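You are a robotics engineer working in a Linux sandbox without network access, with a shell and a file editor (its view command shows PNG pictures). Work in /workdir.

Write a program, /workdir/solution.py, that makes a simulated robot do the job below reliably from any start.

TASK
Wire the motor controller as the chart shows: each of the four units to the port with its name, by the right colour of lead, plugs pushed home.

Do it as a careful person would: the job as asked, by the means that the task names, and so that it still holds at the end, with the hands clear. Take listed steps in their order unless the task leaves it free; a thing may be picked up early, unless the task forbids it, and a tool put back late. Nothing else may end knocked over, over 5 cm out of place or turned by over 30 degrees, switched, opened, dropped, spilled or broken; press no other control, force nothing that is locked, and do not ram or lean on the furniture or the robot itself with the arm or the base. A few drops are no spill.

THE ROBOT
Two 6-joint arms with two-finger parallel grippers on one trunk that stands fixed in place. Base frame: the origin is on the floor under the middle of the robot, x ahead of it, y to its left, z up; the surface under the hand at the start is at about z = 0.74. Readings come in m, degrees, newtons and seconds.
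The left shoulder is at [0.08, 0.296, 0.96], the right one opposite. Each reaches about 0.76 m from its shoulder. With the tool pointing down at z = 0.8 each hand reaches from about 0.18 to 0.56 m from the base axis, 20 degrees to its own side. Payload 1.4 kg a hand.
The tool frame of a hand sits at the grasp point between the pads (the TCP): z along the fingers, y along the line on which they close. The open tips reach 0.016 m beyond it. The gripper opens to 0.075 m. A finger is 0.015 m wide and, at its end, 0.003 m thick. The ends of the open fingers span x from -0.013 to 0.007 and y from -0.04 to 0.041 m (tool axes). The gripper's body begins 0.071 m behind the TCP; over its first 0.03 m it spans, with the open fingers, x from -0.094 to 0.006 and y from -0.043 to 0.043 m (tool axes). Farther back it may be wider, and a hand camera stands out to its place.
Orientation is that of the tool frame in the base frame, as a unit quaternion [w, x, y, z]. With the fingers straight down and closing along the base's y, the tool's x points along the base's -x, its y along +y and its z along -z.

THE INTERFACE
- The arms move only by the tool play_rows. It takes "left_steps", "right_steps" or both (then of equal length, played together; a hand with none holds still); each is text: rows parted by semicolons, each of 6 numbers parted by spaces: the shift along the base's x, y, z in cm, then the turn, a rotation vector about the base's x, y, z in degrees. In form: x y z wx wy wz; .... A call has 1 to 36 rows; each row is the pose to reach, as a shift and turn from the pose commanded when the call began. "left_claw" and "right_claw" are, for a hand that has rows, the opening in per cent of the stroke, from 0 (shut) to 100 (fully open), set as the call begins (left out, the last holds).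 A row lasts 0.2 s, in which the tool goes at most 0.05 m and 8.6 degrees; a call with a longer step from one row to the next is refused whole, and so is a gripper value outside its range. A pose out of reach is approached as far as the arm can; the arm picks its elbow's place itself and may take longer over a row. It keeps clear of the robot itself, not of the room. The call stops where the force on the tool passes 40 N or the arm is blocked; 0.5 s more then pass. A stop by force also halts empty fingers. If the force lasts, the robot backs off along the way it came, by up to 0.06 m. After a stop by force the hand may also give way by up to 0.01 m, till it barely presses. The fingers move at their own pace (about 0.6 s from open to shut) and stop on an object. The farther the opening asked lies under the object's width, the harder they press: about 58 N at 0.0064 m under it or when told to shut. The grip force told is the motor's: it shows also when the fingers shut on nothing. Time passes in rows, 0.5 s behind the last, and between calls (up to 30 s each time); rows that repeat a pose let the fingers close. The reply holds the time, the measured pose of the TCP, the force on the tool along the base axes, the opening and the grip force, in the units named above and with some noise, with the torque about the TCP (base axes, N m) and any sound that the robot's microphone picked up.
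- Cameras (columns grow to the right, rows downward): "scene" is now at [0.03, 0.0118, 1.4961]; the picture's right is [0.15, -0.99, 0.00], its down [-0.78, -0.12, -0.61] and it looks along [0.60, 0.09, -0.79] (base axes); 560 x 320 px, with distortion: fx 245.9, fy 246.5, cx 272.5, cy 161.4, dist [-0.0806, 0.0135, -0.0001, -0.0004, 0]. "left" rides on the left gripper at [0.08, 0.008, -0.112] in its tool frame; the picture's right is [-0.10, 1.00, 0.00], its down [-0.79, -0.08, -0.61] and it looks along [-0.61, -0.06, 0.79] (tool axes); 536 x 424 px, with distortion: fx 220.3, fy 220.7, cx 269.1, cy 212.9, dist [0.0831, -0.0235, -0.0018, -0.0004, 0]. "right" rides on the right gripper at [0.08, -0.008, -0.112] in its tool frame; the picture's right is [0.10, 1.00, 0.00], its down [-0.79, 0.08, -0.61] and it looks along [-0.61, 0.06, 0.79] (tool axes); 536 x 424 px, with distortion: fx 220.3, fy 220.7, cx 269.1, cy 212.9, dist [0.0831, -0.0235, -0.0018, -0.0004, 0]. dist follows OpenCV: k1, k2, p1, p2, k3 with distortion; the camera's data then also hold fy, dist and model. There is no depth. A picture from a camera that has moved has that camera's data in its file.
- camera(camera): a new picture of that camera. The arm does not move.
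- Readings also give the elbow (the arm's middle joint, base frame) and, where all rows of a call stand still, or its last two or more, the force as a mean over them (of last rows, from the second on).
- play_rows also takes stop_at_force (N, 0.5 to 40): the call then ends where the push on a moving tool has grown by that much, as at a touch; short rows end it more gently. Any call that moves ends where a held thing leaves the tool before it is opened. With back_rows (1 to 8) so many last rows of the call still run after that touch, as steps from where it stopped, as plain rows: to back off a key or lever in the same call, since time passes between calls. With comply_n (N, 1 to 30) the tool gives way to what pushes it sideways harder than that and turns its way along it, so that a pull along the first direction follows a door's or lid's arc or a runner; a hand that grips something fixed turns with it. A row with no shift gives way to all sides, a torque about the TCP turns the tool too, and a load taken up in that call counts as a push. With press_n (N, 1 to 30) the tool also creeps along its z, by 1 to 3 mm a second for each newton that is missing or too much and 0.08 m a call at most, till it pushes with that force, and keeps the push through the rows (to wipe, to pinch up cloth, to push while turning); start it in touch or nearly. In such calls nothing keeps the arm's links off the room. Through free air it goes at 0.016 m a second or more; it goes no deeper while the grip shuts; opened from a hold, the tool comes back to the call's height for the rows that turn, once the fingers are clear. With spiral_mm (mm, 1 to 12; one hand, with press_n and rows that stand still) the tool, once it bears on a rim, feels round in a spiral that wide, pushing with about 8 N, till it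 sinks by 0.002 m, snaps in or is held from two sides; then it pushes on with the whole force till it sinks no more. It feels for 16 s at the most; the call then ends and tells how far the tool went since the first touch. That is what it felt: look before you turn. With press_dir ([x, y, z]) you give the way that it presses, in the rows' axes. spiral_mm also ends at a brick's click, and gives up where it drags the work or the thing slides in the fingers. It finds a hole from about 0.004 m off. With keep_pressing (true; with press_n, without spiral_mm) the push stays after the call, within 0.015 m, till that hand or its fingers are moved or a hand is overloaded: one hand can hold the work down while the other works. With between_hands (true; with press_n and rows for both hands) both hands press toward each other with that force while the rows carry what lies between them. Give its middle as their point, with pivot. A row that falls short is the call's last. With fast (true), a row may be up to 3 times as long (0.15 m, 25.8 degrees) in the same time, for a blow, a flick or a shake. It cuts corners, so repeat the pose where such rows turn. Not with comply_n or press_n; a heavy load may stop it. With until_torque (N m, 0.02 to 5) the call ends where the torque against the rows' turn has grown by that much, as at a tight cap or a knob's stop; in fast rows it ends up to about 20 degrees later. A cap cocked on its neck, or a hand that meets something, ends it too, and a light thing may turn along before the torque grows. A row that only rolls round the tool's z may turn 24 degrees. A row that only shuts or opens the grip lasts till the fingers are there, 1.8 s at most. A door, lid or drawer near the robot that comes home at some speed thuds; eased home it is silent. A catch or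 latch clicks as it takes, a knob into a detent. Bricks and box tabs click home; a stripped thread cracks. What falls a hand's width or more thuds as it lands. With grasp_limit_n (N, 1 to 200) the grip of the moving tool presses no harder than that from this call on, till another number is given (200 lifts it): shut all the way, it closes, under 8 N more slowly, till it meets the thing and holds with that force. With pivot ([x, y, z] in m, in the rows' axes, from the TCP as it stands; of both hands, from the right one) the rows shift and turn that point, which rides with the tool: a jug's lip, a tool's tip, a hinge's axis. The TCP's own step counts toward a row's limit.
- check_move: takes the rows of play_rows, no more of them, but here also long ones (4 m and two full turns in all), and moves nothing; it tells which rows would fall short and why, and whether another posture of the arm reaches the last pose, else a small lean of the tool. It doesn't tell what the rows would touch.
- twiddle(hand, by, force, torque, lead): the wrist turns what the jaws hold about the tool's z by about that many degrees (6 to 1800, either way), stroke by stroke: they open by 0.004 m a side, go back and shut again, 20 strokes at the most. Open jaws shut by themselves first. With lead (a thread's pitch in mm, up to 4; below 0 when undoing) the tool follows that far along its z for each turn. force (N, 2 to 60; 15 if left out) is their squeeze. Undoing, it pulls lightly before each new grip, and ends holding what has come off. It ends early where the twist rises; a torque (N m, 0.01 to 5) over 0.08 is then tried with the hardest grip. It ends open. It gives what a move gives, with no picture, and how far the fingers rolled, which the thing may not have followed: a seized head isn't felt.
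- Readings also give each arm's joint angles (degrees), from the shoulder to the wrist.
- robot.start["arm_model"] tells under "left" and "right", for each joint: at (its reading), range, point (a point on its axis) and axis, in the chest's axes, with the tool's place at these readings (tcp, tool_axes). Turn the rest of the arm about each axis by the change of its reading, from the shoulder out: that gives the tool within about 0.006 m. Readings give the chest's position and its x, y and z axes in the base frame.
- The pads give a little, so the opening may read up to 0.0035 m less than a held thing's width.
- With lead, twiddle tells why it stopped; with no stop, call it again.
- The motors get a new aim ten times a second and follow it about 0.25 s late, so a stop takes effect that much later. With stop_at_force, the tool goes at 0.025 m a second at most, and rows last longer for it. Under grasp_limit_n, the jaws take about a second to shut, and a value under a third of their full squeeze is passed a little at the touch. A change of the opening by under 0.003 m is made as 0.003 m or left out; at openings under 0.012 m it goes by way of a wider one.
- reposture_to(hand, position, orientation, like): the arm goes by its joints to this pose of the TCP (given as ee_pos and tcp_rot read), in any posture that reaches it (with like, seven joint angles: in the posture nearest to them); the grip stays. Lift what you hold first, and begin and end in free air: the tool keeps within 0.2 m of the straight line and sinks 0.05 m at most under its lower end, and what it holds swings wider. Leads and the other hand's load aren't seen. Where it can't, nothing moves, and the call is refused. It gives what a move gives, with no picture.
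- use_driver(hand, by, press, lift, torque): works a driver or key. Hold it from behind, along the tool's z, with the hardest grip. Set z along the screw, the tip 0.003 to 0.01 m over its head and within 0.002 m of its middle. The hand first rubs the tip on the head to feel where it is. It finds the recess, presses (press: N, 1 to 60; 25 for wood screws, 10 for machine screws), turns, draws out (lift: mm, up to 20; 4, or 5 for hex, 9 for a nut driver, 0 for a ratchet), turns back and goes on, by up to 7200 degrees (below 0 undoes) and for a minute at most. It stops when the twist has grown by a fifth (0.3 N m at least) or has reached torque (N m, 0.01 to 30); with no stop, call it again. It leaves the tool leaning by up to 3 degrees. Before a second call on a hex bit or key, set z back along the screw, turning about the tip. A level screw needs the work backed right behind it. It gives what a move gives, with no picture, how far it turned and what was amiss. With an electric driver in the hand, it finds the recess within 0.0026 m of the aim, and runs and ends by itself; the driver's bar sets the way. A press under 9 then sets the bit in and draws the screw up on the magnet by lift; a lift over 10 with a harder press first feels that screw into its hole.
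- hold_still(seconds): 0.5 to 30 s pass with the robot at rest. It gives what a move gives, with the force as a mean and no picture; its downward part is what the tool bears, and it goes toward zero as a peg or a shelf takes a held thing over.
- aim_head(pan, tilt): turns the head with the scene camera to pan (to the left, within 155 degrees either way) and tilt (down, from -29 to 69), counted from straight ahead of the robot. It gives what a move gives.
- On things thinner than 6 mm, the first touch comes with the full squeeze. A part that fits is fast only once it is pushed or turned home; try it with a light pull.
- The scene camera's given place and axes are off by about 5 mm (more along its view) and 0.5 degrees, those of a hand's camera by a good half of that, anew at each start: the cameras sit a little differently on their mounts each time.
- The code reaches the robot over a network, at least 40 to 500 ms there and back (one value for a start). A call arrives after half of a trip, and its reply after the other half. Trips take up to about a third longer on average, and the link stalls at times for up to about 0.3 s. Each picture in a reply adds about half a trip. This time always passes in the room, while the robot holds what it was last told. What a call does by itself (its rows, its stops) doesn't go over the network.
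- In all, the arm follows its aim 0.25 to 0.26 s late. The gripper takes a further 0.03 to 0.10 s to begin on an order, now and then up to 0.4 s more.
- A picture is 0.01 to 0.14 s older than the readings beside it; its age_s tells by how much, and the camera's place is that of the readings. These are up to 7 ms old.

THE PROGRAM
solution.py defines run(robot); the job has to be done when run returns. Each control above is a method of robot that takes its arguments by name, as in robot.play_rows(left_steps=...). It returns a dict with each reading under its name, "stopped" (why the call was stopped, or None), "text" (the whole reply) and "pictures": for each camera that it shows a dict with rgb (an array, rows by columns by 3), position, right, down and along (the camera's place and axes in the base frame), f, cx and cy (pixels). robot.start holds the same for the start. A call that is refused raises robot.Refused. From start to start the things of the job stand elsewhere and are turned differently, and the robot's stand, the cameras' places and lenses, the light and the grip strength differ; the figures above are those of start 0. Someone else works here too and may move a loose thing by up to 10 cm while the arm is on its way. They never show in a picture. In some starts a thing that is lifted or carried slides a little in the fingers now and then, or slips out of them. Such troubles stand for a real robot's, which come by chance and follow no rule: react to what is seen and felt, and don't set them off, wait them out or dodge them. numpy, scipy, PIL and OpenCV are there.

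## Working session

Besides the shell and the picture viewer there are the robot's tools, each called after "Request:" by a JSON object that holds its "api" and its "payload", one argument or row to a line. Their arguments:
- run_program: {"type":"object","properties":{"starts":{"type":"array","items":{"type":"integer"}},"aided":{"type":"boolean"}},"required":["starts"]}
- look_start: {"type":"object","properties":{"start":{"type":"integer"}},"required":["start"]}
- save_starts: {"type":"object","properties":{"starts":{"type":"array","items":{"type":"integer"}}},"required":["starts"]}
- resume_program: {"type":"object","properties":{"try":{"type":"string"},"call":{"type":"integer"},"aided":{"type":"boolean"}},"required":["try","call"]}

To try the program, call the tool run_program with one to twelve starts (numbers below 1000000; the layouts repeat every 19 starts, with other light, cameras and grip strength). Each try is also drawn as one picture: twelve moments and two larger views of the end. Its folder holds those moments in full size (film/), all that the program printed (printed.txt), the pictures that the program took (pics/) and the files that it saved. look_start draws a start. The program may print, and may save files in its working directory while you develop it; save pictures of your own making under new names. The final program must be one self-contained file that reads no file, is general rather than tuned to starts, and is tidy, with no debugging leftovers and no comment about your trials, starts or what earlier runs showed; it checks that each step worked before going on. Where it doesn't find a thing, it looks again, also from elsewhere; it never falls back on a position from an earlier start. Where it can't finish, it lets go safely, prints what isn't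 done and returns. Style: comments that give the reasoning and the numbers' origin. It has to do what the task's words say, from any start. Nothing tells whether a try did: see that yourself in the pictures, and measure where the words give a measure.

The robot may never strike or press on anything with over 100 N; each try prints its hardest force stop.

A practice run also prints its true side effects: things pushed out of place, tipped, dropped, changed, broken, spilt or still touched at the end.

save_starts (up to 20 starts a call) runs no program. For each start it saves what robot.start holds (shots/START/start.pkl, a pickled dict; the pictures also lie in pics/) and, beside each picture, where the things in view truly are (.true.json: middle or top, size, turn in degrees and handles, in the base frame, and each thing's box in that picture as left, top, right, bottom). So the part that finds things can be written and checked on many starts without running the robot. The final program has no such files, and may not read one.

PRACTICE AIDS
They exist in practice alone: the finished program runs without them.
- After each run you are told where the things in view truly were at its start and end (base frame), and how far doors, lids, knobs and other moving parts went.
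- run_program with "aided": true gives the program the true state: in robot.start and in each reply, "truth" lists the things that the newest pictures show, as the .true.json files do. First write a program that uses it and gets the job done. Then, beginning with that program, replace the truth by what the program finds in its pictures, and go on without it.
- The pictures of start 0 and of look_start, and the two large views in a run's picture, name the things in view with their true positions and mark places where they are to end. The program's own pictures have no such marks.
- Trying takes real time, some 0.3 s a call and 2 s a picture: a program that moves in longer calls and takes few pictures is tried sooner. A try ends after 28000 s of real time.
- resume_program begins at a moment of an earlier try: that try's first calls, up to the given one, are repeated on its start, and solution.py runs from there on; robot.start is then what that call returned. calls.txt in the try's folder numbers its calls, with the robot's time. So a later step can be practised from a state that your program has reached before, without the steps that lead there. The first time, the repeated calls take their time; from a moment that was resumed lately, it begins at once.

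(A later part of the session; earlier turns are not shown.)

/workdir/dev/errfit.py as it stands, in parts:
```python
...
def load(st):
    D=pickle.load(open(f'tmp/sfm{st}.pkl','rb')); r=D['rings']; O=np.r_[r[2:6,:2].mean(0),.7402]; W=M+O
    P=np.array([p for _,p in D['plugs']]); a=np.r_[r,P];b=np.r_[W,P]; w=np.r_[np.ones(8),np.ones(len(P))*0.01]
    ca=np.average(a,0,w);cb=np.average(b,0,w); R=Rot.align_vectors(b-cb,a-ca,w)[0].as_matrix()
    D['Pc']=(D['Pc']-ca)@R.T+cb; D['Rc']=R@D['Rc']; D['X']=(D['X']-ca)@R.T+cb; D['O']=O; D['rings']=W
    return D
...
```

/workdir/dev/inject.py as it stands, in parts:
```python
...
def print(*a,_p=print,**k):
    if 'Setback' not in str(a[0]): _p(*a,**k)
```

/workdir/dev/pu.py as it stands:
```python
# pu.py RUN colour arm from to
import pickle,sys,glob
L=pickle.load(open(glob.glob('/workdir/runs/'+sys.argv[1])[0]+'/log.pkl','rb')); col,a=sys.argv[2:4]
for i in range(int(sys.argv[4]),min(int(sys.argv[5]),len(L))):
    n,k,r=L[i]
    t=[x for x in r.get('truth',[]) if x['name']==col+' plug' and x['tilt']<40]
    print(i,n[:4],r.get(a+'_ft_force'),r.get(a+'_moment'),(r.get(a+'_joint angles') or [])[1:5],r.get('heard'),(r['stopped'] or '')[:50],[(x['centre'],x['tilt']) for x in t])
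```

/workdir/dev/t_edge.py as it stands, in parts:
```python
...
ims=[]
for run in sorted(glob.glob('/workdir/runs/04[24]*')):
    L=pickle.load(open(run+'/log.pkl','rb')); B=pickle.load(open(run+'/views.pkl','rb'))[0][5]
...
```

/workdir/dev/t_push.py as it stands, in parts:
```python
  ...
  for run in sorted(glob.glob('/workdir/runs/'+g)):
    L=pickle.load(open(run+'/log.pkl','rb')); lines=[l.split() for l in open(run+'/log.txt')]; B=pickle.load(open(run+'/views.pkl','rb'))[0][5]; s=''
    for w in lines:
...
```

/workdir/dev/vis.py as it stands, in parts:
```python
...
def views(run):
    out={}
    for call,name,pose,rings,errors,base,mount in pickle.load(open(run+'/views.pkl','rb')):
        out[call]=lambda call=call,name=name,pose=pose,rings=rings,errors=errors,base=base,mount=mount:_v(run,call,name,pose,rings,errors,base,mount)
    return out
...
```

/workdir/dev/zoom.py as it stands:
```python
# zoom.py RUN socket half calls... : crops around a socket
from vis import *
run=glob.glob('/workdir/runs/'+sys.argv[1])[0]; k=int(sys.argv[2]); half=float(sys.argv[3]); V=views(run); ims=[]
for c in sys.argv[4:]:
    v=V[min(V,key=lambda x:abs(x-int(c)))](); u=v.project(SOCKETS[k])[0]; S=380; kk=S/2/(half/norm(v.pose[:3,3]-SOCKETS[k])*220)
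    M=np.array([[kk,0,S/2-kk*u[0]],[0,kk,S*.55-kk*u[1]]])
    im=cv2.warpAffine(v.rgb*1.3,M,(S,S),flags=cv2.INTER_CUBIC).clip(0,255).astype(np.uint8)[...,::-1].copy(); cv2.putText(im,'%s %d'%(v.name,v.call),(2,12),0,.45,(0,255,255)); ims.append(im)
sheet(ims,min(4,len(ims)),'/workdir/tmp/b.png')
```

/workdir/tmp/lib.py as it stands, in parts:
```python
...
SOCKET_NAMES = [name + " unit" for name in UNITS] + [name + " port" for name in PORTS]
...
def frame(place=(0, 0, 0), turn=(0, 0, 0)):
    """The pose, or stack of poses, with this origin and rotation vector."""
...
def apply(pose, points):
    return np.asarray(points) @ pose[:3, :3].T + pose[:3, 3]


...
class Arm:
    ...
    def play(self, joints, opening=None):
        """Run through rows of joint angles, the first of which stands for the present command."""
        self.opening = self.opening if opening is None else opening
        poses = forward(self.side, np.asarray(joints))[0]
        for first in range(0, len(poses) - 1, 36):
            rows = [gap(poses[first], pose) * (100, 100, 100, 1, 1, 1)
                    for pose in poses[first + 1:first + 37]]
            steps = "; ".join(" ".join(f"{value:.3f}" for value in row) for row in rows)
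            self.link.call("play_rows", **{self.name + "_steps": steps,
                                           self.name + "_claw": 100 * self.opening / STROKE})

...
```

```bash
cd /workdir/dev; python pu.py 059_start93 blue right 296 308 | cut -c1-150; python zoom.py 059_start93 7 .045 283 284 296 303; python - <<'E'
from vis import *
import re
S=defaultdict(list)
for run in sorted(glob.glob('/workdir/runs/04[24]*')+glob.glob('/workdir/runs/059*')):
    L=pickle.load(open(run+'/log.pkl','rb')); B=pickle.load(open(run+'/views.pkl','rb'))[0][5]
    for w in (l.split() for l in open(run+'/log.txt')):
        if len(w)<2: continue
        if w[1]=='==': k=SOCKET_NAMES.index(w[3]+' '+w[4])
        if w[1]=='grasp': arm=w[2]
        if w[1]=='yaw': yaw=float(w[2])
        F=lambda i:apply(frame(turn=-yaw*Z),B[:3,:3]@L[i][2][arm+'_ft_force'])[[0,2]]
        if w[1]=='tap':
            c=int(w[0]); S[k>3,8].append(F(c-1))
            for i,f in zip(range(c+1,c+6),(13,17,20,23,25)):
                if L[i][0]!='play_rows' or L[i][1][arm+'_steps'].count(';')!=2 or L[i][2]['stopped']: break
                S[k>3,f].append(F(i))
                if L[i][2].get('heard'): break
        if w[1]=='PUSH' and int(w[2])<21: S[k>3,21.0].append(F(int(w[0])-1)); S[k>3,21.5].append(F(int(w[0])))
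for k in sorted(S): print(k,len(S[k]),np.mean(S[k],0).round(1),np.std(S[k],0).round(1))
E
```

```text
296 came None None [] None  [([0.533, -0.068, 0.82], 1)]
297 play [-4.4, -1.7, 17.4] [0.03, -0.2, -0.03] [34.3, 0.0, 118.9, -29.6] None  [([0.533, -0.068, 0.818], 1)]
298 play [-5.1, -1.3, 22.4] [0.06, -0.24, -0.07] [34.7, 0.0, 119.1, -29.6] snap  [([0.533, -0.068, 0.817], 1)]
299 play [-5.7, -1.9, 25.8] [0.08, -0.34, -0.08] [35.4, 0.0, 119.3, -29.7] None  [([0.533, -0.068, 0.816], 1)]
300 play [-2.8, 0.0, 21.4] [0.17, -0.39, -0.05] [35.3, 0.0, 119.8, -30.7] None  [([0.533, -0.068, 0.816], 1)]
301 play [-3.7, -1.9, 6.2] [-0.11, 0.08, -0.1] [34.3, 0.0, 117.7, -28.6] None  [([0.534, -0.068, 0.816], 2)]
302 came None None [] None  [([0.534, -0.068, 0.816], 2)]
303 came None None [] None  [([0.534, -0.068, 0.816], 2)]
304 play [-5.5, -1.9, 2.0] [0.01, -0.05, -0.04] [34.3, 0.0, 117.6, -27.9] None  [([0.534, -0.068, 0.817], 4)]
305 play [2.6, 2.5, -2.9] [-0.01, 0.04, -0.04] [29.0, 0.0, 126.3, -31.7] None  [([0.534, -0.068, 0.817], 4)]
306 play [4.5, 1.5, -2.4] [-0.01, 0.09, 0.02] [14.9, 0.0, 139.6, -31.8] None  [([0.534, -0.068, 0.817], 4)]
307 play [2.7, 2.1, -2.4] [0.05, 0.04, 0.03] [14.9, 0.0, 139.6, -31.8] None  [([0.534, -0.068, 0.817], 4)]
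(False, 8) 127 [1.1 8. ] [3.  2.6]
(False, 13) 123 [ 0.7 12.9] [3.2 2.9]
(False, 17) 32 [ 3. 15.] [4.6 4. ]
(False, 20) 4 [ 1.5 19.1] [3.9 3.5]
(False, 21.0) 118 [ 1.1 21.3] [4.3 3. ]
(False, 21.5) 118 [-1.6 20.2] [2.8 1.9]
(False, 23) 3 [-0.2 23.5] [2.6 3.4]
(False, 25) 1 [ 4.3 24. ] [0. 0.]
(True, 8) 122 [2.5 6.3] [2.9 2.1]
(True, 13) 121 [ 2.1 11.8] [2.5 2.2]
(True, 17) 80 [ 5.6 12.3] [2.8 2.2]
(True, 20) 24 [ 8.7 13.3] [2.8 2.6]
(True, 21.0) 115 [ 3.7 18.7] [3.3 2.1]
(True, 21.5) 115 [ 1.  18.3] [2.7 2. ]
(True, 23) 5 [ 9.3 16.4] [4.6 1.7]
(True, 25) 1 [ 6.6 19.6] [0. 0.]
```

View /workdir/tmp/b.png

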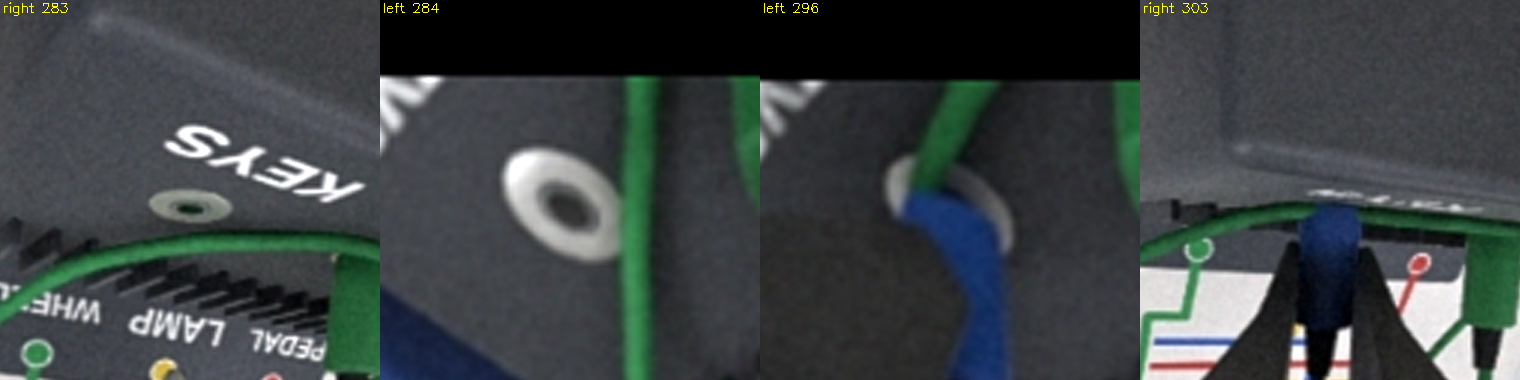

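```bash
cd /workdir && ls && wc -l src/*.py && cmp solution.py tmp/final_v2.py; cat src/d_push.py
```

```text
data
dev
pics
runs
shots
solution.py
src
start0
tmp
  184 src/a_geom.py
  340 src/b_vision.py
  204 src/c_arm.py
  194 src/d_plan.py
   98 src/d_push.py
  509 src/e_job.py
 1529 total
# ------------------------------------------------------------------------------------- inserting
class Insertion:
    """The moves of a held plug at its socket; a push lasts from one of them to the next.

    A row is (mm ahead, mm to the left, mm deep, newtons, two tilts). The pin is 10 mm long; rows
    that go deeper make up for what the joints bend past their readings.
    """

    def __init__(self, arm, socket, yaw):
        self.arm, self.held, self.socket, self.yaw = arm, arm.held, socket, yaw
        self.latched = arm.link.latched
        self.aim, self.row = np.zeros(2), np.zeros(6)

    @property
    def snapped(self):
        return self.arm.link.latched > self.latched

    def hand(self, ahead, left, depth, tilt=(0, 0)):
        offset = (*(self.aim + (ahead, left)), -depth)
        return upright(self.held, self.socket, self.yaw, offset, tilt)

    def depth(self, plug):
        return 1000 * (SOCKETS[self.socket, 2] - apply(plug, PIN_TIP * Z)[2])

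    def off(self): return mm(apply(frame(turn=-self.yaw * Z), apply(self.arm.pose @ self.arm.held, PIN_TIP * Z) - SOCKETS[self.socket])) #DBG
    def play(self, rows):
        self.arm.play([self.arm.pressing(self.hand(*row[:3], row[4:]), row[3])
                       for row in (self.row, *rows)])
        self.row = rows[-1]

    def ramp(self, depth, force, count):
        """Change evenly, over so many rows, to a straight push, and stay for one more. The wrist
        tips by 0.06 degrees a newton more than it reads, which the tilt takes back."""
        rows = np.linspace(self.row, (0, 0, depth, force, 0, -.06 * force), count + 1)
        self.play([*rows[1:], rows[-1]])

    def rock(self):
        """Lean the plug by two degrees once all round, which frees a pin that binds."""
        self.play([np.add(self.row, (0, 0, 0, 0, 2 * np.sin(turn), 2 * np.cos(turn)))
                   for turn in np.radians(np.arange(-180, 181, 45))] + [self.row] * 2)

    def shed_cables(self, obstacles):
        """A cable that lies against the pin would be carried down by the plug's shoulder and
        pinched. So rise to free it, come down in a widening helix, from which a cable slips off
        before it is bent far, and circle once more with the pin skimming the ring."""
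        def around(turns, radius, height):
            way = radius * np.array([np.cos(2 * np.pi * turns), np.sin(2 * np.pi * turns)])
            return max((self.hand(*(share * way), -height) for share in (1, .8, .6, .4, 0)),
                       key=lambda pose: min(obstacles.clearance([pose], 2 * PLUG_RADIUS), .002))

        helix = [around(turns, 7 + turns, 48 - 7.5 * turns) for turns in np.linspace(0, 6, 61)]
        circle = [around(turns, 11, 0) for turns in np.linspace(0, 1.1, 14)]
        for start, poses in ((helix[0], helix), (around(0, 11, 1.5), circle)):
            self.arm.settle(start, .0015)
            self.arm.play(self.arm.joints_for([self.arm.pose] + poses))

    def feel(self, aim):
        """Friction holds a resting pin on the hole's chamfer, but a sliding one creeps down it: so
        circle inward three times under a light push, and rock."""
        self.aim, self.row = np.array(aim), (0, 0, -1, 0, 0, 0)
        self.arm.settle(self.hand(*self.row[:3]), .0008)
        self.above = self.off() #DBG
        self.ramp(4, 3, 3)
        spiral = zip(np.r_[np.linspace(4, 1.5, 18), 0], np.radians(60 * np.arange(1, 20)))
        self.play([(-r * np.sin(turn), r * np.cos(turn), 5.5, 5, 0, 0) for r, turn in spiral])
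        self.rock()
        self.ramp(7.5, 8, 1)

    def lift(self):
        self.ramp(2, 0, 3)
        self.ramp(-1, 0, 1)

    def drive_home(self):
        """Push ever harder, up to what the wrist gives before the arm reports a block. A plug that
        holds out is rocked only once, as a cable may be what stops it. The catch snaps 1.5 mm
        before the end, so a firm, rocking push follows it."""
        for force in (13, 17, 20, 23):
            self.ramp(7 + .4 * force, force, 2)
            if not self.snapped and norm(self.arm.read("ft_force")) > 32:   # wedged: keep under 40
                break
            if not self.snapped and force == 17:
                self.rock()
            if self.snapped:
                self.ramp(17, max(force, 21), 2)
                self.rock()
                break
        say('  PUSH', force, self.off(), np.round(self.arm.read('ft_force'))) #DBG
        self.ramp(10, 1, 6)                     # ease off, or the hand would jump when it opens
        if not self.snapped:
            raise Trouble(f"the plug does not snap into the {SOCKET_NAMES[self.socket]}")

    def unplug(self):
        """Pull ever harder till the plug pops out; if it stays in, ease off again."""
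        for force in (-8, -12, -16, -20, -23, 0):
            if self.snapped:
                self.ramp(7 + .4 * force, force, 5)
```

```bash
cd /workdir && cat src/e_job.py
```

```text
# ------------------------------------------------------------------------------------------- job
ROW = np.array([(-.05, -.33, 0), (.07, .39, .12)])      # cables may arch anywhere in here
LITTER = np.array([(-9, -9, -9), (9, 9, .02)])          # the table with what lies on it
# Calibration poses of the left hand (x, y, z, yaw, lean, roll), mirrored for the right: from above,
# as when taking a plug and as when plugging it in, for the errors change with the posture.
TOUR = ((-.02, .20, .19, -5, 25, 0), (-.02, .08, .18, -22, 32, 0), (-.05, .18, .18, 15, 22, -5),
        (-.06, .14, .18, -55, 15, 8), (-.12, .30, .11, -85, -32, 0), (-.14, .22, .10, -70, -32, 8),
        (-.13, .22, .11, -100, -30, 12), (-.14, .12, .11, -95, -25, 22),
        (-.04, .25, .16, -6, 58, 0), (-.03, .03, .16, -30, 58, 0), (-.08, -.05, .21, -55, 42, 0))
# Where the pin feels for the hole, in mm ahead and to the left of its aim. Each try covers about
# 1.5 mm all round; they start a little ahead because the wrist yields backward under the push.
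TRIES = ((.7, 0), (.7, 1.5), (.7, -1.5), (3, 0), (-2, 0))
PATIENCE = 18                                   # turns that one socket is given


class Job:
    def __init__(self, robot):
        self.link = Link(robot)
        self.arms = [Arm(self.link, "left"), Arm(self.link, "right")]
        self.base = None                        # the base frame in the bench frame
        self.wiring = {}                        # colour: its two sockets
        self.seated = set()                     # sockets whose plug is home
        self.turns = Counter()                  # by socket: the turns spent on it
        self.failures = Counter()               # by socket: the latest turns that failed in a row
        self.laid = defaultdict(list)           # by socket: where its plug has been laid down
        self.taken = None                       # where the plug in the fingers lay
        self.balked = set()                     # sockets that would not take their plug
        self.plugs, self.cables = {}, {}        # by colour: what lay loose at the last look

    # ---- getting about
    def other(self, arm):
        return self.arms[arm is self.arms[0]]

    def arms_for(self, colour, socket):
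        """The arms that reach a socket; the left one is best for a lead's left end."""
        leftmost = max(self.wiring[colour], key=lambda k: SOCKETS[k, 1])
        arms = self.arms if socket == leftmost else self.arms[::-1]
        return arms[:1] if socket < len(UNITS) else arms

    def arms_near(self, place):
        return self.arms if place[1] > 0 else self.arms[::-1]

    def anchors(self, colour):
        """Where the cable leaves a lead's seated plugs."""
        return SOCKETS[list(self.seated & set(self.wiring[colour]))] + .04 * Z

    def obstacles(self, colour):
        others = [other for other in HUES if other != colour]
        return Obstacles(self.seated, [plug for other in others for plug in self.plugs[other]],
                         [self.cables[other] for other in others])

    def travel(self, arm, goal, opening=None):
        """Move by the lowest way that keeps 2 cm from everything, or else by the clearest."""
        obstacles, start, ways = Obstacles(self.seated, more=[ROW, LITTER]), arm.pose, []
        for height in (0, .12, .16, .2, .24):
            stops = [lifted(pose, height) for pose in (start, goal) if pose[2, 3] < height] + [goal]
            if arm.reaches(*stops, spare=0):
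                poses = [pose for leg in zip([start] + stops, stops) for pose in arm.route(*leg)]
                squeeze = sum(max(.02 - obstacles.clearance([pose], SLIM), 0) for pose in poses)
                ways.append((squeeze + .02 * height, stops))
        for stop in min(ways, key=lambda way: way[0], default=(0, [goal]))[1]:
            arm.go(stop, opening=opening)

    def park(self, arm):
        """Beside the table's near corner, out of the head camera's sight."""
        goal = arm.base @ tool_pose((.25, .52 * arm.side, 1), 40 * arm.side, 10)
        if self.base is None:
            arm.go(goal, opening=0)
        elif norm(gap(arm.pose, goal)[:3]) > .04:
            self.travel(arm, goal)

    def approach(self, grasp):
        self.park(self.other(grasp.arm))
        self.travel(grasp.arm, backed(grasp.pose, .06), grasp.opening)

    # ---- finding things
    def head_view(self, pan=0, tilt=56):
        for arm in self.arms:
            self.park(arm)
        self.link.call("aim_head", pan=pan, tilt=tilt)
        return self.link.view("scene")

    def orient(self):
        """Find the boxes and read the chart."""
        for pan, tilt in ((0, 56), (15, 50), (-15, 50), (0, 42), (30, 56), (-30, 56)):
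            view = self.head_view(pan, tilt)
            bench, score = find_bench(view)
            view.pose = inv(bench) @ view.pose
            wiring = read_chart(view) if score > .65 else None      # wrong places score up to 0.62
            say('bench', bench[:3, 3], heading(bench[:, 0]), score) #DBG
            if wiring:
                self.base, self.wiring = inv(bench), wiring
                for arm in self.arms:
                    arm.base = self.base
                return
        raise Trouble("the boxes and the chart were not found")

    def calibrate(self, arm):
        """Look at the sockets from all round, if need be once more from farther back."""
        for nearer in (0, .04):
            if len(arm.sightings) >= 8:
                return
            for x, y, z, yaw, lean, roll in np.multiply(TOUR, (1, arm.side) * 3):
                goal = tool_pose((x - nearer, y, z), yaw, lean, roll)
                if arm.reaches(goal):
                    self.travel(arm, goal)
                    arm.look()
            say('cal', arm.name, len(arm.sightings), (ERROR_MEAN + ERROR_SPREAD * arm.errors).round(1).tolist()) #DBG
            self.park(arm)
        if len(arm.sightings) < 8:
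            raise Trouble(f"the {arm.name} camera does not find the sockets")

    def survey(self):
        """See from above which plugs are still in, and where the loose plugs and cables lie."""
        view = self.head_view()
        view.pose = self.base @ view.pose
        # A plug that is pulled out pops; it is then the one that shows least on its socket.
        shown = sorted((plug_evidence(view, colour, socket), socket)
                       for colour in HUES for socket in self.seated & set(self.wiring[colour]))
        lost = len(self.seated) - self.link.latched
        self.seated = {socket for _, socket in shown[max(lost, 0):]}
        for colour in HUES:
            loose = len(set(self.wiring[colour]) - self.seated)
            self.plugs[colour] = find_plugs(view, colour, self.seated)[:loose]
            self.cables[colour] = find_cable(view, colour, self.seated)
        say('survey', *['%s(%.0f,%.0f,%.0f)' % (c[0], *mm(p[:2, 3]), heading(p[:, 2])) for c in HUES for p in self.plugs[c]], 'ev', *['%d:%.2f' % (k, e) for e, k in shown[:2]]) #DBG

    def look_closer(self, grasp, colour, plug):
        """The plug as the hand camera sees it; its surroundings are brought up to date too."""
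        view, place = grasp.arm.look(), grasp.pose[:3, 3]
        for other in HUES:
            seen = [p for p in find_plugs(view, other, self.seated) if norm(p[:3, 3] - place) < .14]
            if other == colour:
                self.plugs[other] = seen
            else:
                old, new = self.cables[other], find_cable(view, other, self.seated)
                self.plugs[other] = seen + [before for before in self.plugs[other] if
                                            all(norm(gap(before, now)[:3]) > .02 for now in seen)]
                self.cables[other] = np.r_[old[norm(old - place, axis=1) > .05],
                                           new[norm(new - place, axis=1) <= .05]]
        if not self.plugs[colour]:
            raise Trouble(f"the {colour} plug is no longer there")
        nearest = min(self.plugs[colour], key=lambda seen: norm(gap(seen, plug)[:3]))
        plug, _ = fit_plug([view], colour, nearest, (.3, 4, 4, 15, .3))
        say('  see', pz(plug), np.round(_, 2)); spy_fit([view], plug) #DBG
        return plug

    def trace_leads(self):
        """Look over the whole row with both hand cameras, and find the leads in space."""
        views = []
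        say('SWEEP', '-', *sorted(self.seated)) #DBG
        for arm in self.arms:
            self.park(self.other(arm))
            for goal in sweeping_poses(arm):
                self.travel(arm, goal, 0)
                views.append(arm.look())
        say('SWEPT') #DBG
        return carve_leads(views, self.seated)

    # ---- taking a plug
    def choose_grasp(self, colour, socket, plug):
        """The first grasp with room enough, if any. After two failed turns the plug is moved before
        it is tried again."""
        arms, obstacles = self.arms_for(colour, socket), self.obstacles(colour)
        grasps = moving_grasps([arms[0], self.other(arms[0])], plug)
        if self.failures[socket] % 4 < 2:
            grasps = chain(ready_grasps(arms, plug), grasps)
        return next((grasp for grasp in grasps
                     if not snagged(grasp, obstacles) and usable(grasp, obstacles, .003)), None)

    def reach_for(self, colour, socket, plug):
        """Bring a hand near a plug, which may be moved meanwhile. Returns the grasp, or None if
        there is no room for one, and the plug."""
        aimed = None
        for looks_left in (2, 1, 0):
            grasp = self.choose_grasp(colour, socket, plug)
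            if not grasp:
                break
            self.approach(grasp)
            if not looks_left or aimed and alike(aimed, grasp):
                break
            aimed, plug = grasp, self.look_closer(grasp, colour, plug)
        if grasp: say('  grasp', grasp.arm.name, grasp.purpose, pz(grasp.pose)) #DBG
        return grasp, plug

    def true_lie(self, arm, colour, plug):
        """A plug's cable may prop up its rear end. From above that does not show, but from the side
        it makes the plug seem turned."""
        start, views, obstacles = arm.pose, [arm.look()], Obstacles(self.seated, more=[ROW])
        sides = [moved(start, way * plug[:3, 1] + .015 * Z) for way in (.12, -.12, .08, -.08)]
        sides = [pose for pose in sides
                 if arm.reaches(pose) and obstacles.clearance([pose], SLIM) > .01]
        if not sides:
            return plug
        arm.go(min(sides, key=lambda pose: pose[0, 3]))         # away from the arching cables
        views.append(arm.look())
        arm.go(start)
        pitch = fit_pitch(views, colour, plug)
        say('  lie', round(pitch, 1), DBG.pop('sh'), truth(colour, inv(self.base) @ plug)) #DBG
        return propped(plug, pitch) if 4 < abs(pitch) < 45 else plug    # it is good to a degree

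    def take(self, grasp, colour, plug):
        """Close the fingers on a plug. They may push it along by its stiff cable, so they look
        from 2 cm and again when they stand astride it, and follow."""
        arm, relative = grasp.arm, inv(plug) @ grasp.pose
        if grasp.purpose == "plug":
            plug = self.true_lie(arm, colour, plug)
        for distance in (.02, 0):
            for _ in range(3):
                arm.settle(backed(plug @ relative, distance), .0015 if distance else .01, .006)
                view = arm.look()
                guesses = [plug @ frame(slide * Z) for slide in (0, .009, -.009)]
                before, (plug, (share,)) = plug, best_fit(view, colour, guesses, (.1, 4, 4, 10, .1))
                say('  near', distance, mm((inv(before) @ plug)[:3, 3]), gap(before, plug)[5].round(1), round(share, 2), truth(colour, inv(self.base) @ plug)); spy_fit([view], plug) #DBG
                if share > .4 and norm(gap(before, plug)[:3]) < .004:
                    break
            else:
                raise Trouble(f"the {colour} plug has moved")
        say('  down', mm(gap(plug @ relative, arm.pose)[:3])) #DBG
        # The 14 mm body reads up to 3.5 mm short; a cable caught beside it adds up to 4 mm.
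        width = arm.grip(0)
        if not .0095 < width < (.0155 if grasp.purpose == "plug" else .021):
            raise Trouble(f"the fingers closed to {width * 1000:.0f} mm, not on the {colour} plug")
        # The pads have centred the plug between them and squared it.
        held, self.taken = inv(arm.pose) @ plug, plug
        arm.held = frame(held[:3, 3] * (1, 0, 1), heading(held[[2, 0], 2]) * Y)
        if held[1, 1] < 0:
            arm.held = arm.held @ frame(turn=180 * Z)
        say('  held', width, pz(arm.held)) #DBG

    # ---- getting a plug to a better place
    def choose_pull(self, colour, leads, grasps, goal_for):
        """The first pinch that has room, and the hand's way from there to its goal."""
        obstacles = Obstacles(self.seated, more=[TABLE],
                              cables=[leads[other] for other in HUES if other != colour])
        for grasp, length in grasps:
            # The tips may brush what the cable lies on.
            raised = grasp._replace(pose=moved(grasp.pose, .007 * Z))
            if usable(raised, obstacles, .003) and not snagged(grasp, obstacles):
                way = pulling_way(grasp, goal_for(*grasp.pose[:2, 3]), self.anchors(colour), length)
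                poses = [pose for leg in zip(way, way[1:]) for pose in grasp.arm.route(*leg, .015)]
                if grasp.arm.reaches(*way) and obstacles.clearance(poses, grasp.opening) > .004:
                    say('  pinch', grasp.arm.name, pz(grasp.pose), mm(length), mm(way[-1][:3, 3])) #DBG
                    return grasp, way
        raise Trouble(f"no room to take the {colour} lead")

    def pull(self, colour, leads, grasps, goal_for):
        grasp, way = self.choose_pull(colour, leads, grasps, goal_for)
        arm = grasp.arm
        self.approach(grasp)
        arm.look()                              # calibrates the arm for this posture
        arm.settle(backed(grasp.pose, .02), .0015)
        arm.go(grasp.pose, .006)
        width = arm.grip(0)
        say('  drag', width) #DBG
        if not .001 < width < .008:
            raise Trouble(f"the fingers closed to {width * 1000:.0f} mm, not on the {colour} cable")
        for stop in way:
            arm.go(stop, .015)
            say('   way', arm.read('grip_width'), arm.read('ft_force')) #DBG
        arm.grip(SLIM)
        arm.back_off(.15)                       # the cable may spring up between the fingers

    def pull_out(self, colour, socket):
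        """Draw a plug that is hidden or hemmed in onto the open table by its cable. Each time the
        pinch is at another distance from the end, so that a miss is not repeated."""
        leads, middle = self.trace_leads(), SOCKETS[list(self.wiring[colour]), 1].mean()
        points = leads[colour]
        if not len(points):
            raise Trouble(f"the {colour} lead is not in sight")

        def goal_for(x, y):                     # in the open already, it is drawn along the row
            return -.2, y + ((middle - y) / 3 if x > -.15 else np.copysign(.07, middle - y))

        # With both ends loose, start at the far one; the outermost points may be strays.
        order = np.argsort(self.arms_for(colour, socket)[0].side * points[:, 1])
        roots = [*self.anchors(colour), points[order[len(order) // 20]]]
        beads, along = follow_lead(points, roots[0])
        lengths = np.arange(along.max() - .045 - .02 * (self.failures[socket] % 3), .1, -.015)
        arms = self.arms_near(beads[along.argmax()])
        self.pull(colour, leads, cable_grasps(arms, beads, along, lengths), goal_for)

    def uncover(self, socket):
        """Lay a plugged-in cable that runs over a socket down before the boxes."""
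        leads, place = self.trace_leads(), SOCKETS[socket] + .012 * Z
        for colour, points in leads.items():
            if len(self.anchors(colour)) and np.sum(norm(points - place, axis=1) < .02) > 5:
                beads, along = follow_lead(points, self.anchors(colour)[0])
                lengths = (along[norm(beads - place, axis=1).argmin()]
                           + sorted(np.arange(-.09, .1, .015), key=abs))
                grasps = cable_grasps(self.arms_near(place), beads, along, lengths)
                return self.pull(colour, leads, grasps, lambda x, y: (-.12, y))

    def clear_spot(self, arm, colour, socket):
        """The hand's pose that lays a held plug on a new spot where it can be taken, as near as may
        be to where it lay."""
        obstacles, plug = self.obstacles(colour), self.taken
        taker, anchors = self.arms_for(colour, socket)[0], self.anchors(colour)
        cables = cKDTree(np.r_[obstacles.cables, [(9, 9, 9)]])

        def cost(spot):
            nearest = cables.query(apply(spot, np.outer((.01, -.01, -.03), Z)))[0].min()
            tried = sum(norm(gap(spot, earlier)[:3]) < .05 for earlier in self.laid[socket])
            slack = np.sum(CABLE_LENGTH - norm(anchors - spot[:3, 3], axis=1))      # it makes loops
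            return norm(gap(spot, plug)[:3]) + 10 * max(.03 - nearest, 0) + tried + slack / 2

        spots = sorted((lying_plug(place, taker.side * yaw) for yaw in (95, 115, 75)
                        for place in product(np.arange(-.25, -.1, .015), np.arange(-.4, .41, .025),
                                             [PLUG_RADIUS + .001])
                        if np.all(norm(anchors - place, axis=1) < CABLE_LENGTH - .05)), key=cost)
        # The cable may turn the plug once it is free, so leeway for that is asked for first. If no
        # spot will do, the plug at least goes toward the arm that is to take it.
        onward = sorted(spots, key=lambda spot: norm(spot[:2, 3] - (-.18, .2 * taker.side)))
        for spot, (room, turns) in chain(product(spots, [(.015, (-12, 12))]),
                                         product(spots, [(.006, (0,))]),
                                         product(onward, [(0, ())])):
            goal = spot @ inv(arm.held)
            goal = moved(goal, max(.001 - apply(goal, hand_points(SLIM))[:, 2].min(), 0) * Z)
            retakes = (next(ready_grasps([taker], spot @ frame(turn=turn * X))) for turn in turns)
            if (usable(Grasp(arm, goal, SLIM, "move"), obstacles, .008)
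                    and all(usable(grasp, obstacles, room) for grasp in retakes)):
                say('  lay', pz(spot), room) #DBG
                self.laid[socket].append(spot)
                return goal
        raise Trouble(f"no clear spot for the {colour} plug")

    def lay_down(self, arm, colour, socket):
        goal = self.clear_spot(arm, colour, socket)
        arm.back_off(.03)
        self.travel(arm, lifted(goal, .06))
        arm.go(lifted(goal, goal[2, 3] + .012), .02)
        arm.go(goal, .005)
        arm.grip(SLIM)
        arm.held = None
        arm.back_off(.06)

    # ---- plugging in
    def locate(self, arm, colour, views, guess, doubt):
        """Fit a held plug, leaving out what the fingers hide from the other hand's camera."""
        hand = arm.pose

        def hidden(view, places):
            rays = unit(view.pose[:3, 3] - places)[:, None] * np.arange(0, .06, .001)[:, None]
            own = norm(gap(hand @ arm.mount, view.pose)[:3]) < .03
            return in_fingers(hand, places[:, None] + rays, .014, .014).any(1) & ~own

        plug, shares = fit_plug(views, colour, guess, doubt, hidden)
        g = gap(np.eye(4), inv(guess) @ plug); spy_fit(views, plug) #DBG
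        say('    fit', mm(g[:3]), g[3:5].round(1), np.round(shares, 2), truth(colour, inv(self.base) @ plug)) #DBG
        return plug, shares

    def aim(self, arm, colour, socket):
        """Bring the plug upright over its socket and measure it there with both cameras, as it may
        have slid in the fingers. Returns the hand's yaw."""
        helper, obstacles = self.other(arm), Obstacles(self.seated)
        yaw = max(arm.bearing(SOCKETS[socket]) + np.array([0, -8, 8, -16, 16]), key=lambda yaw: min(
            .006, obstacles.clearance([upright(arm.held, socket, yaw, (0, 0, -2))], .022)))
        arm.back_off(.05)
        self.travel(arm, lifted(upright(arm.held, socket, yaw, (-100, 0, 0)), .125))
        over = upright(arm.held, socket, yaw, (0, 0, 33))       # lower, the ring is seen too flat
        arm.go(over, .02)
        self.travel(helper, watching_pose(helper, SOCKETS[socket] + .03 * Z, over), 0)
        say('  yaw', round(yaw), round(arm.bearing(SOCKETS[socket])), 'post', pz(helper.pose)); checkpoint(self, colour, socket, arm.name, yaw) #DBG
        views = [arm.look(), helper.look()]
        say('  ring', [(v.rings[socket] - v.project(SOCKETS[socket])[0]).round(1).tolist() if socket in v.rings else None for v in views]) #DBG
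        # The hand's own camera tells all but the distance; the other adds that if it sees well.
        taken = arm.pose @ arm.held
        plug, (share,) = self.locate(arm, colour, views[:1], taken, (.1, 2, 3, 1, .1))
        better, shares = self.locate(arm, colour, views, plug, (2, 1, 3, .5, .1))
        pivoted, fits = self.locate(arm, colour, views, better, (3, 1, 3, .5, 15))
        if fits[1] > max(shares[1] + .2, .75):  # little of it shows, so a pivot needs clear proof
            better, shares = pivoted, fits
        if min(shares) > .6 and views[1].rings and -.007 < (inv(plug) @ better)[0, 3] < .004:
            plug, share = better, shares[0]
        slide = gap(taken, plug)                # held by an end or a corner, it would tip over
        if share < .45 or norm(slide[:3]) > .007 or norm(slide[3:]) > 15:
            raise Trouble(f"the {colour} plug is not where the fingers took it")
        arm.held = inv(arm.pose) @ plug
        return yaw

    def depth_seen(self, insertion, colour, expected, watcher):
        """How deep a hand's camera sees the pin (mm), or None if it sees too little."""
        arm = insertion.arm
        guess = insertion.hand(*-insertion.aim / 2, expected) @ arm.held
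        doubt = (.1, 2, 4, .1, .1) if watcher is arm else (2, .1, 4, .1, .1)
        plug, (share,) = self.locate(arm, colour, [watcher.look()], guess, doubt)
        depth = insertion.depth(plug)
        say('  depth', round(depth, 1), round(share, 2)) #DBG
        return depth if share > .4 and abs(depth - expected) < 5 else None

    def find_hole(self, insertion, colour):
        """Feel for the hole till the pin stands at the catch, 4 to 5 mm deep. On the chamfer it
        gets no deeper than 2 mm."""
        arm, socket = insertion.arm, insertion.socket
        for aim in TRIES:
            checkpoint(self, colour, socket, arm.name, insertion.yaw, *aim) #DBG
            insertion.feel(aim)
            seen = self.depth_seen(insertion, colour, 3.2, self.other(arm))
            say('  tap', *aim, insertion.above, insertion.off(), 'sunk', seen and round(seen, 1)) #DBG
            # At 8 N the joints bend 2.5 mm past their readings.
            felt = insertion.depth(arm.pose @ arm.held) - 2.5
            if felt > 5 or (felt + (seen or felt)) / 2 > 3.5 or insertion.snapped:
                return
            insertion.lift()
        raise Trouble(f"the {colour} plug does not find the hole of the {SOCKET_NAMES[socket]}")

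    def check_seat(self, insertion, colour):
        """With a cable under its shoulder a plug may snap and yet stand 4 mm high. One camera can
        be that far off, so the plug comes out again only if both agree."""
        if max(self.depth_seen(insertion, colour, 8, arm) or 10 for arm in self.arms) < 8.2:
            insertion.unplug()
            raise Trouble(f"the {colour} plug stands high in the {SOCKET_NAMES[insertion.socket]}")

    def plug_in(self, arm, colour, socket):
        insertion = Insertion(arm, socket, self.aim(arm, colour, socket))
        try:
            insertion.shed_cables(Obstacles(self.seated))
            self.find_hole(insertion, colour)
            insertion.drive_home()
            self.check_seat(insertion, colour)
        except Trouble:
            if not insertion.snapped:
                self.balked.add(socket)
                arm.go(insertion.hand(0, 0, -20), .005)
                raise
        self.seated.add(socket)
        arm.held = None
        arm.grip(.022)
        arm.go(insertion.hand(-30, 0, 2), .01)
        arm.go(lifted(insertion.hand(-90, 0, 0), .11), .02)
        self.park(self.other(arm))

    # ---- the whole job
    def next_socket(self):
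        """Short leads first, as the long ones stretch across them, and of a lead's two ends the
        one that drags the other least. A socket that takes many turns waits for the others."""
        def order(step):
            colour, socket = step
            side = self.arms_for(colour, socket)[0].side
            far_end = min(self.plugs[colour], key=lambda plug: side * plug[1, 3], default=np.eye(4))
            return (self.turns[socket] // 6, np.ptp(SOCKETS[list(self.wiring[colour]), 1]),
                    norm(far_end[:3, 3] - SOCKETS[socket]))

        return min(((colour, socket) for colour in HUES for socket in self.wiring[colour]
                    if socket not in self.seated and self.turns[socket] < PATIENCE),
                   key=order, default=(None, None))

    def take_turn(self, colour, socket):
        """Plug one socket, or at least get its plug to a better place: by the cable if the plug is
        not seen, if there is no room to take it, or after three failed turns."""
        if socket in self.balked:
            self.balked.remove(socket)
            return self.uncover(socket)
        side, grasp = self.arms_for(colour, socket)[0].side, None
        if self.plugs[colour] and self.failures[socket] % 4 < 3:
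            plug = max(self.plugs[colour], key=lambda plug: side * plug[1, 3])
            grasp, plug = self.reach_for(colour, socket, plug)
        if not grasp:
            return self.pull_out(colour, socket)
        self.take(grasp, colour, plug)
        # Full pads read 13 mm; less means that only their tips hold it, so a better lie is tried.
        firm = grasp.arm.read("grip_width") > .0125 or len(self.laid[socket]) > 2
        step = self.plug_in if grasp.purpose == "plug" and firm else self.lay_down
        return step(grasp.arm, colour, socket)

    def let_go(self, arm, colour, socket):
        """After trouble: lay down what is still held, or else open the hand and draw it back."""
        with suppress(Trouble):
            if arm.held is not None and arm.grip(0) > .002:
                self.park(self.other(arm))
                self.lay_down(arm, colour, socket)
        with suppress(Trouble):
            if arm.held is not None or arm.pose[2, 3] < .22:
                arm.held = None
                arm.grip(SLIM)
                arm.back_off(.04)

    def work(self):
        """Turn by turn; a turn that fails before it has a socket counts under None."""
        while self.turns[None] < PATIENCE:
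            if sum(self.turns.values()) >= DBG.get('turns', 99): return #DBG
            colour = socket = None
            try:
                if self.base is None:
                    self.orient()
                for arm in self.arms:
                    self.calibrate(arm)
                checkpoint(self) #DBG
                self.survey()
                colour, socket = self.next_socket()
                if socket is None:
                    break
                say('==', colour, SOCKET_NAMES[socket]) #DBG
                self.take_turn(colour, socket)
                self.failures[socket] = 0
            except Trouble as trouble:
                say('TROUBLE', trouble) #DBG
                print(f"Setback: {trouble}.")
                self.failures[socket] += 1
                for arm in self.arms:
                    self.let_go(arm, colour, socket)
            self.turns[socket] += 1
        empty = [name for socket, name in enumerate(SOCKET_NAMES) if socket not in self.seated]
        say('END', empty) #DBG
        print("Not plugged in: " + ", ".join(empty) if empty else "All eight plugs are home.")


def run(robot):
    Job(robot).work()
```

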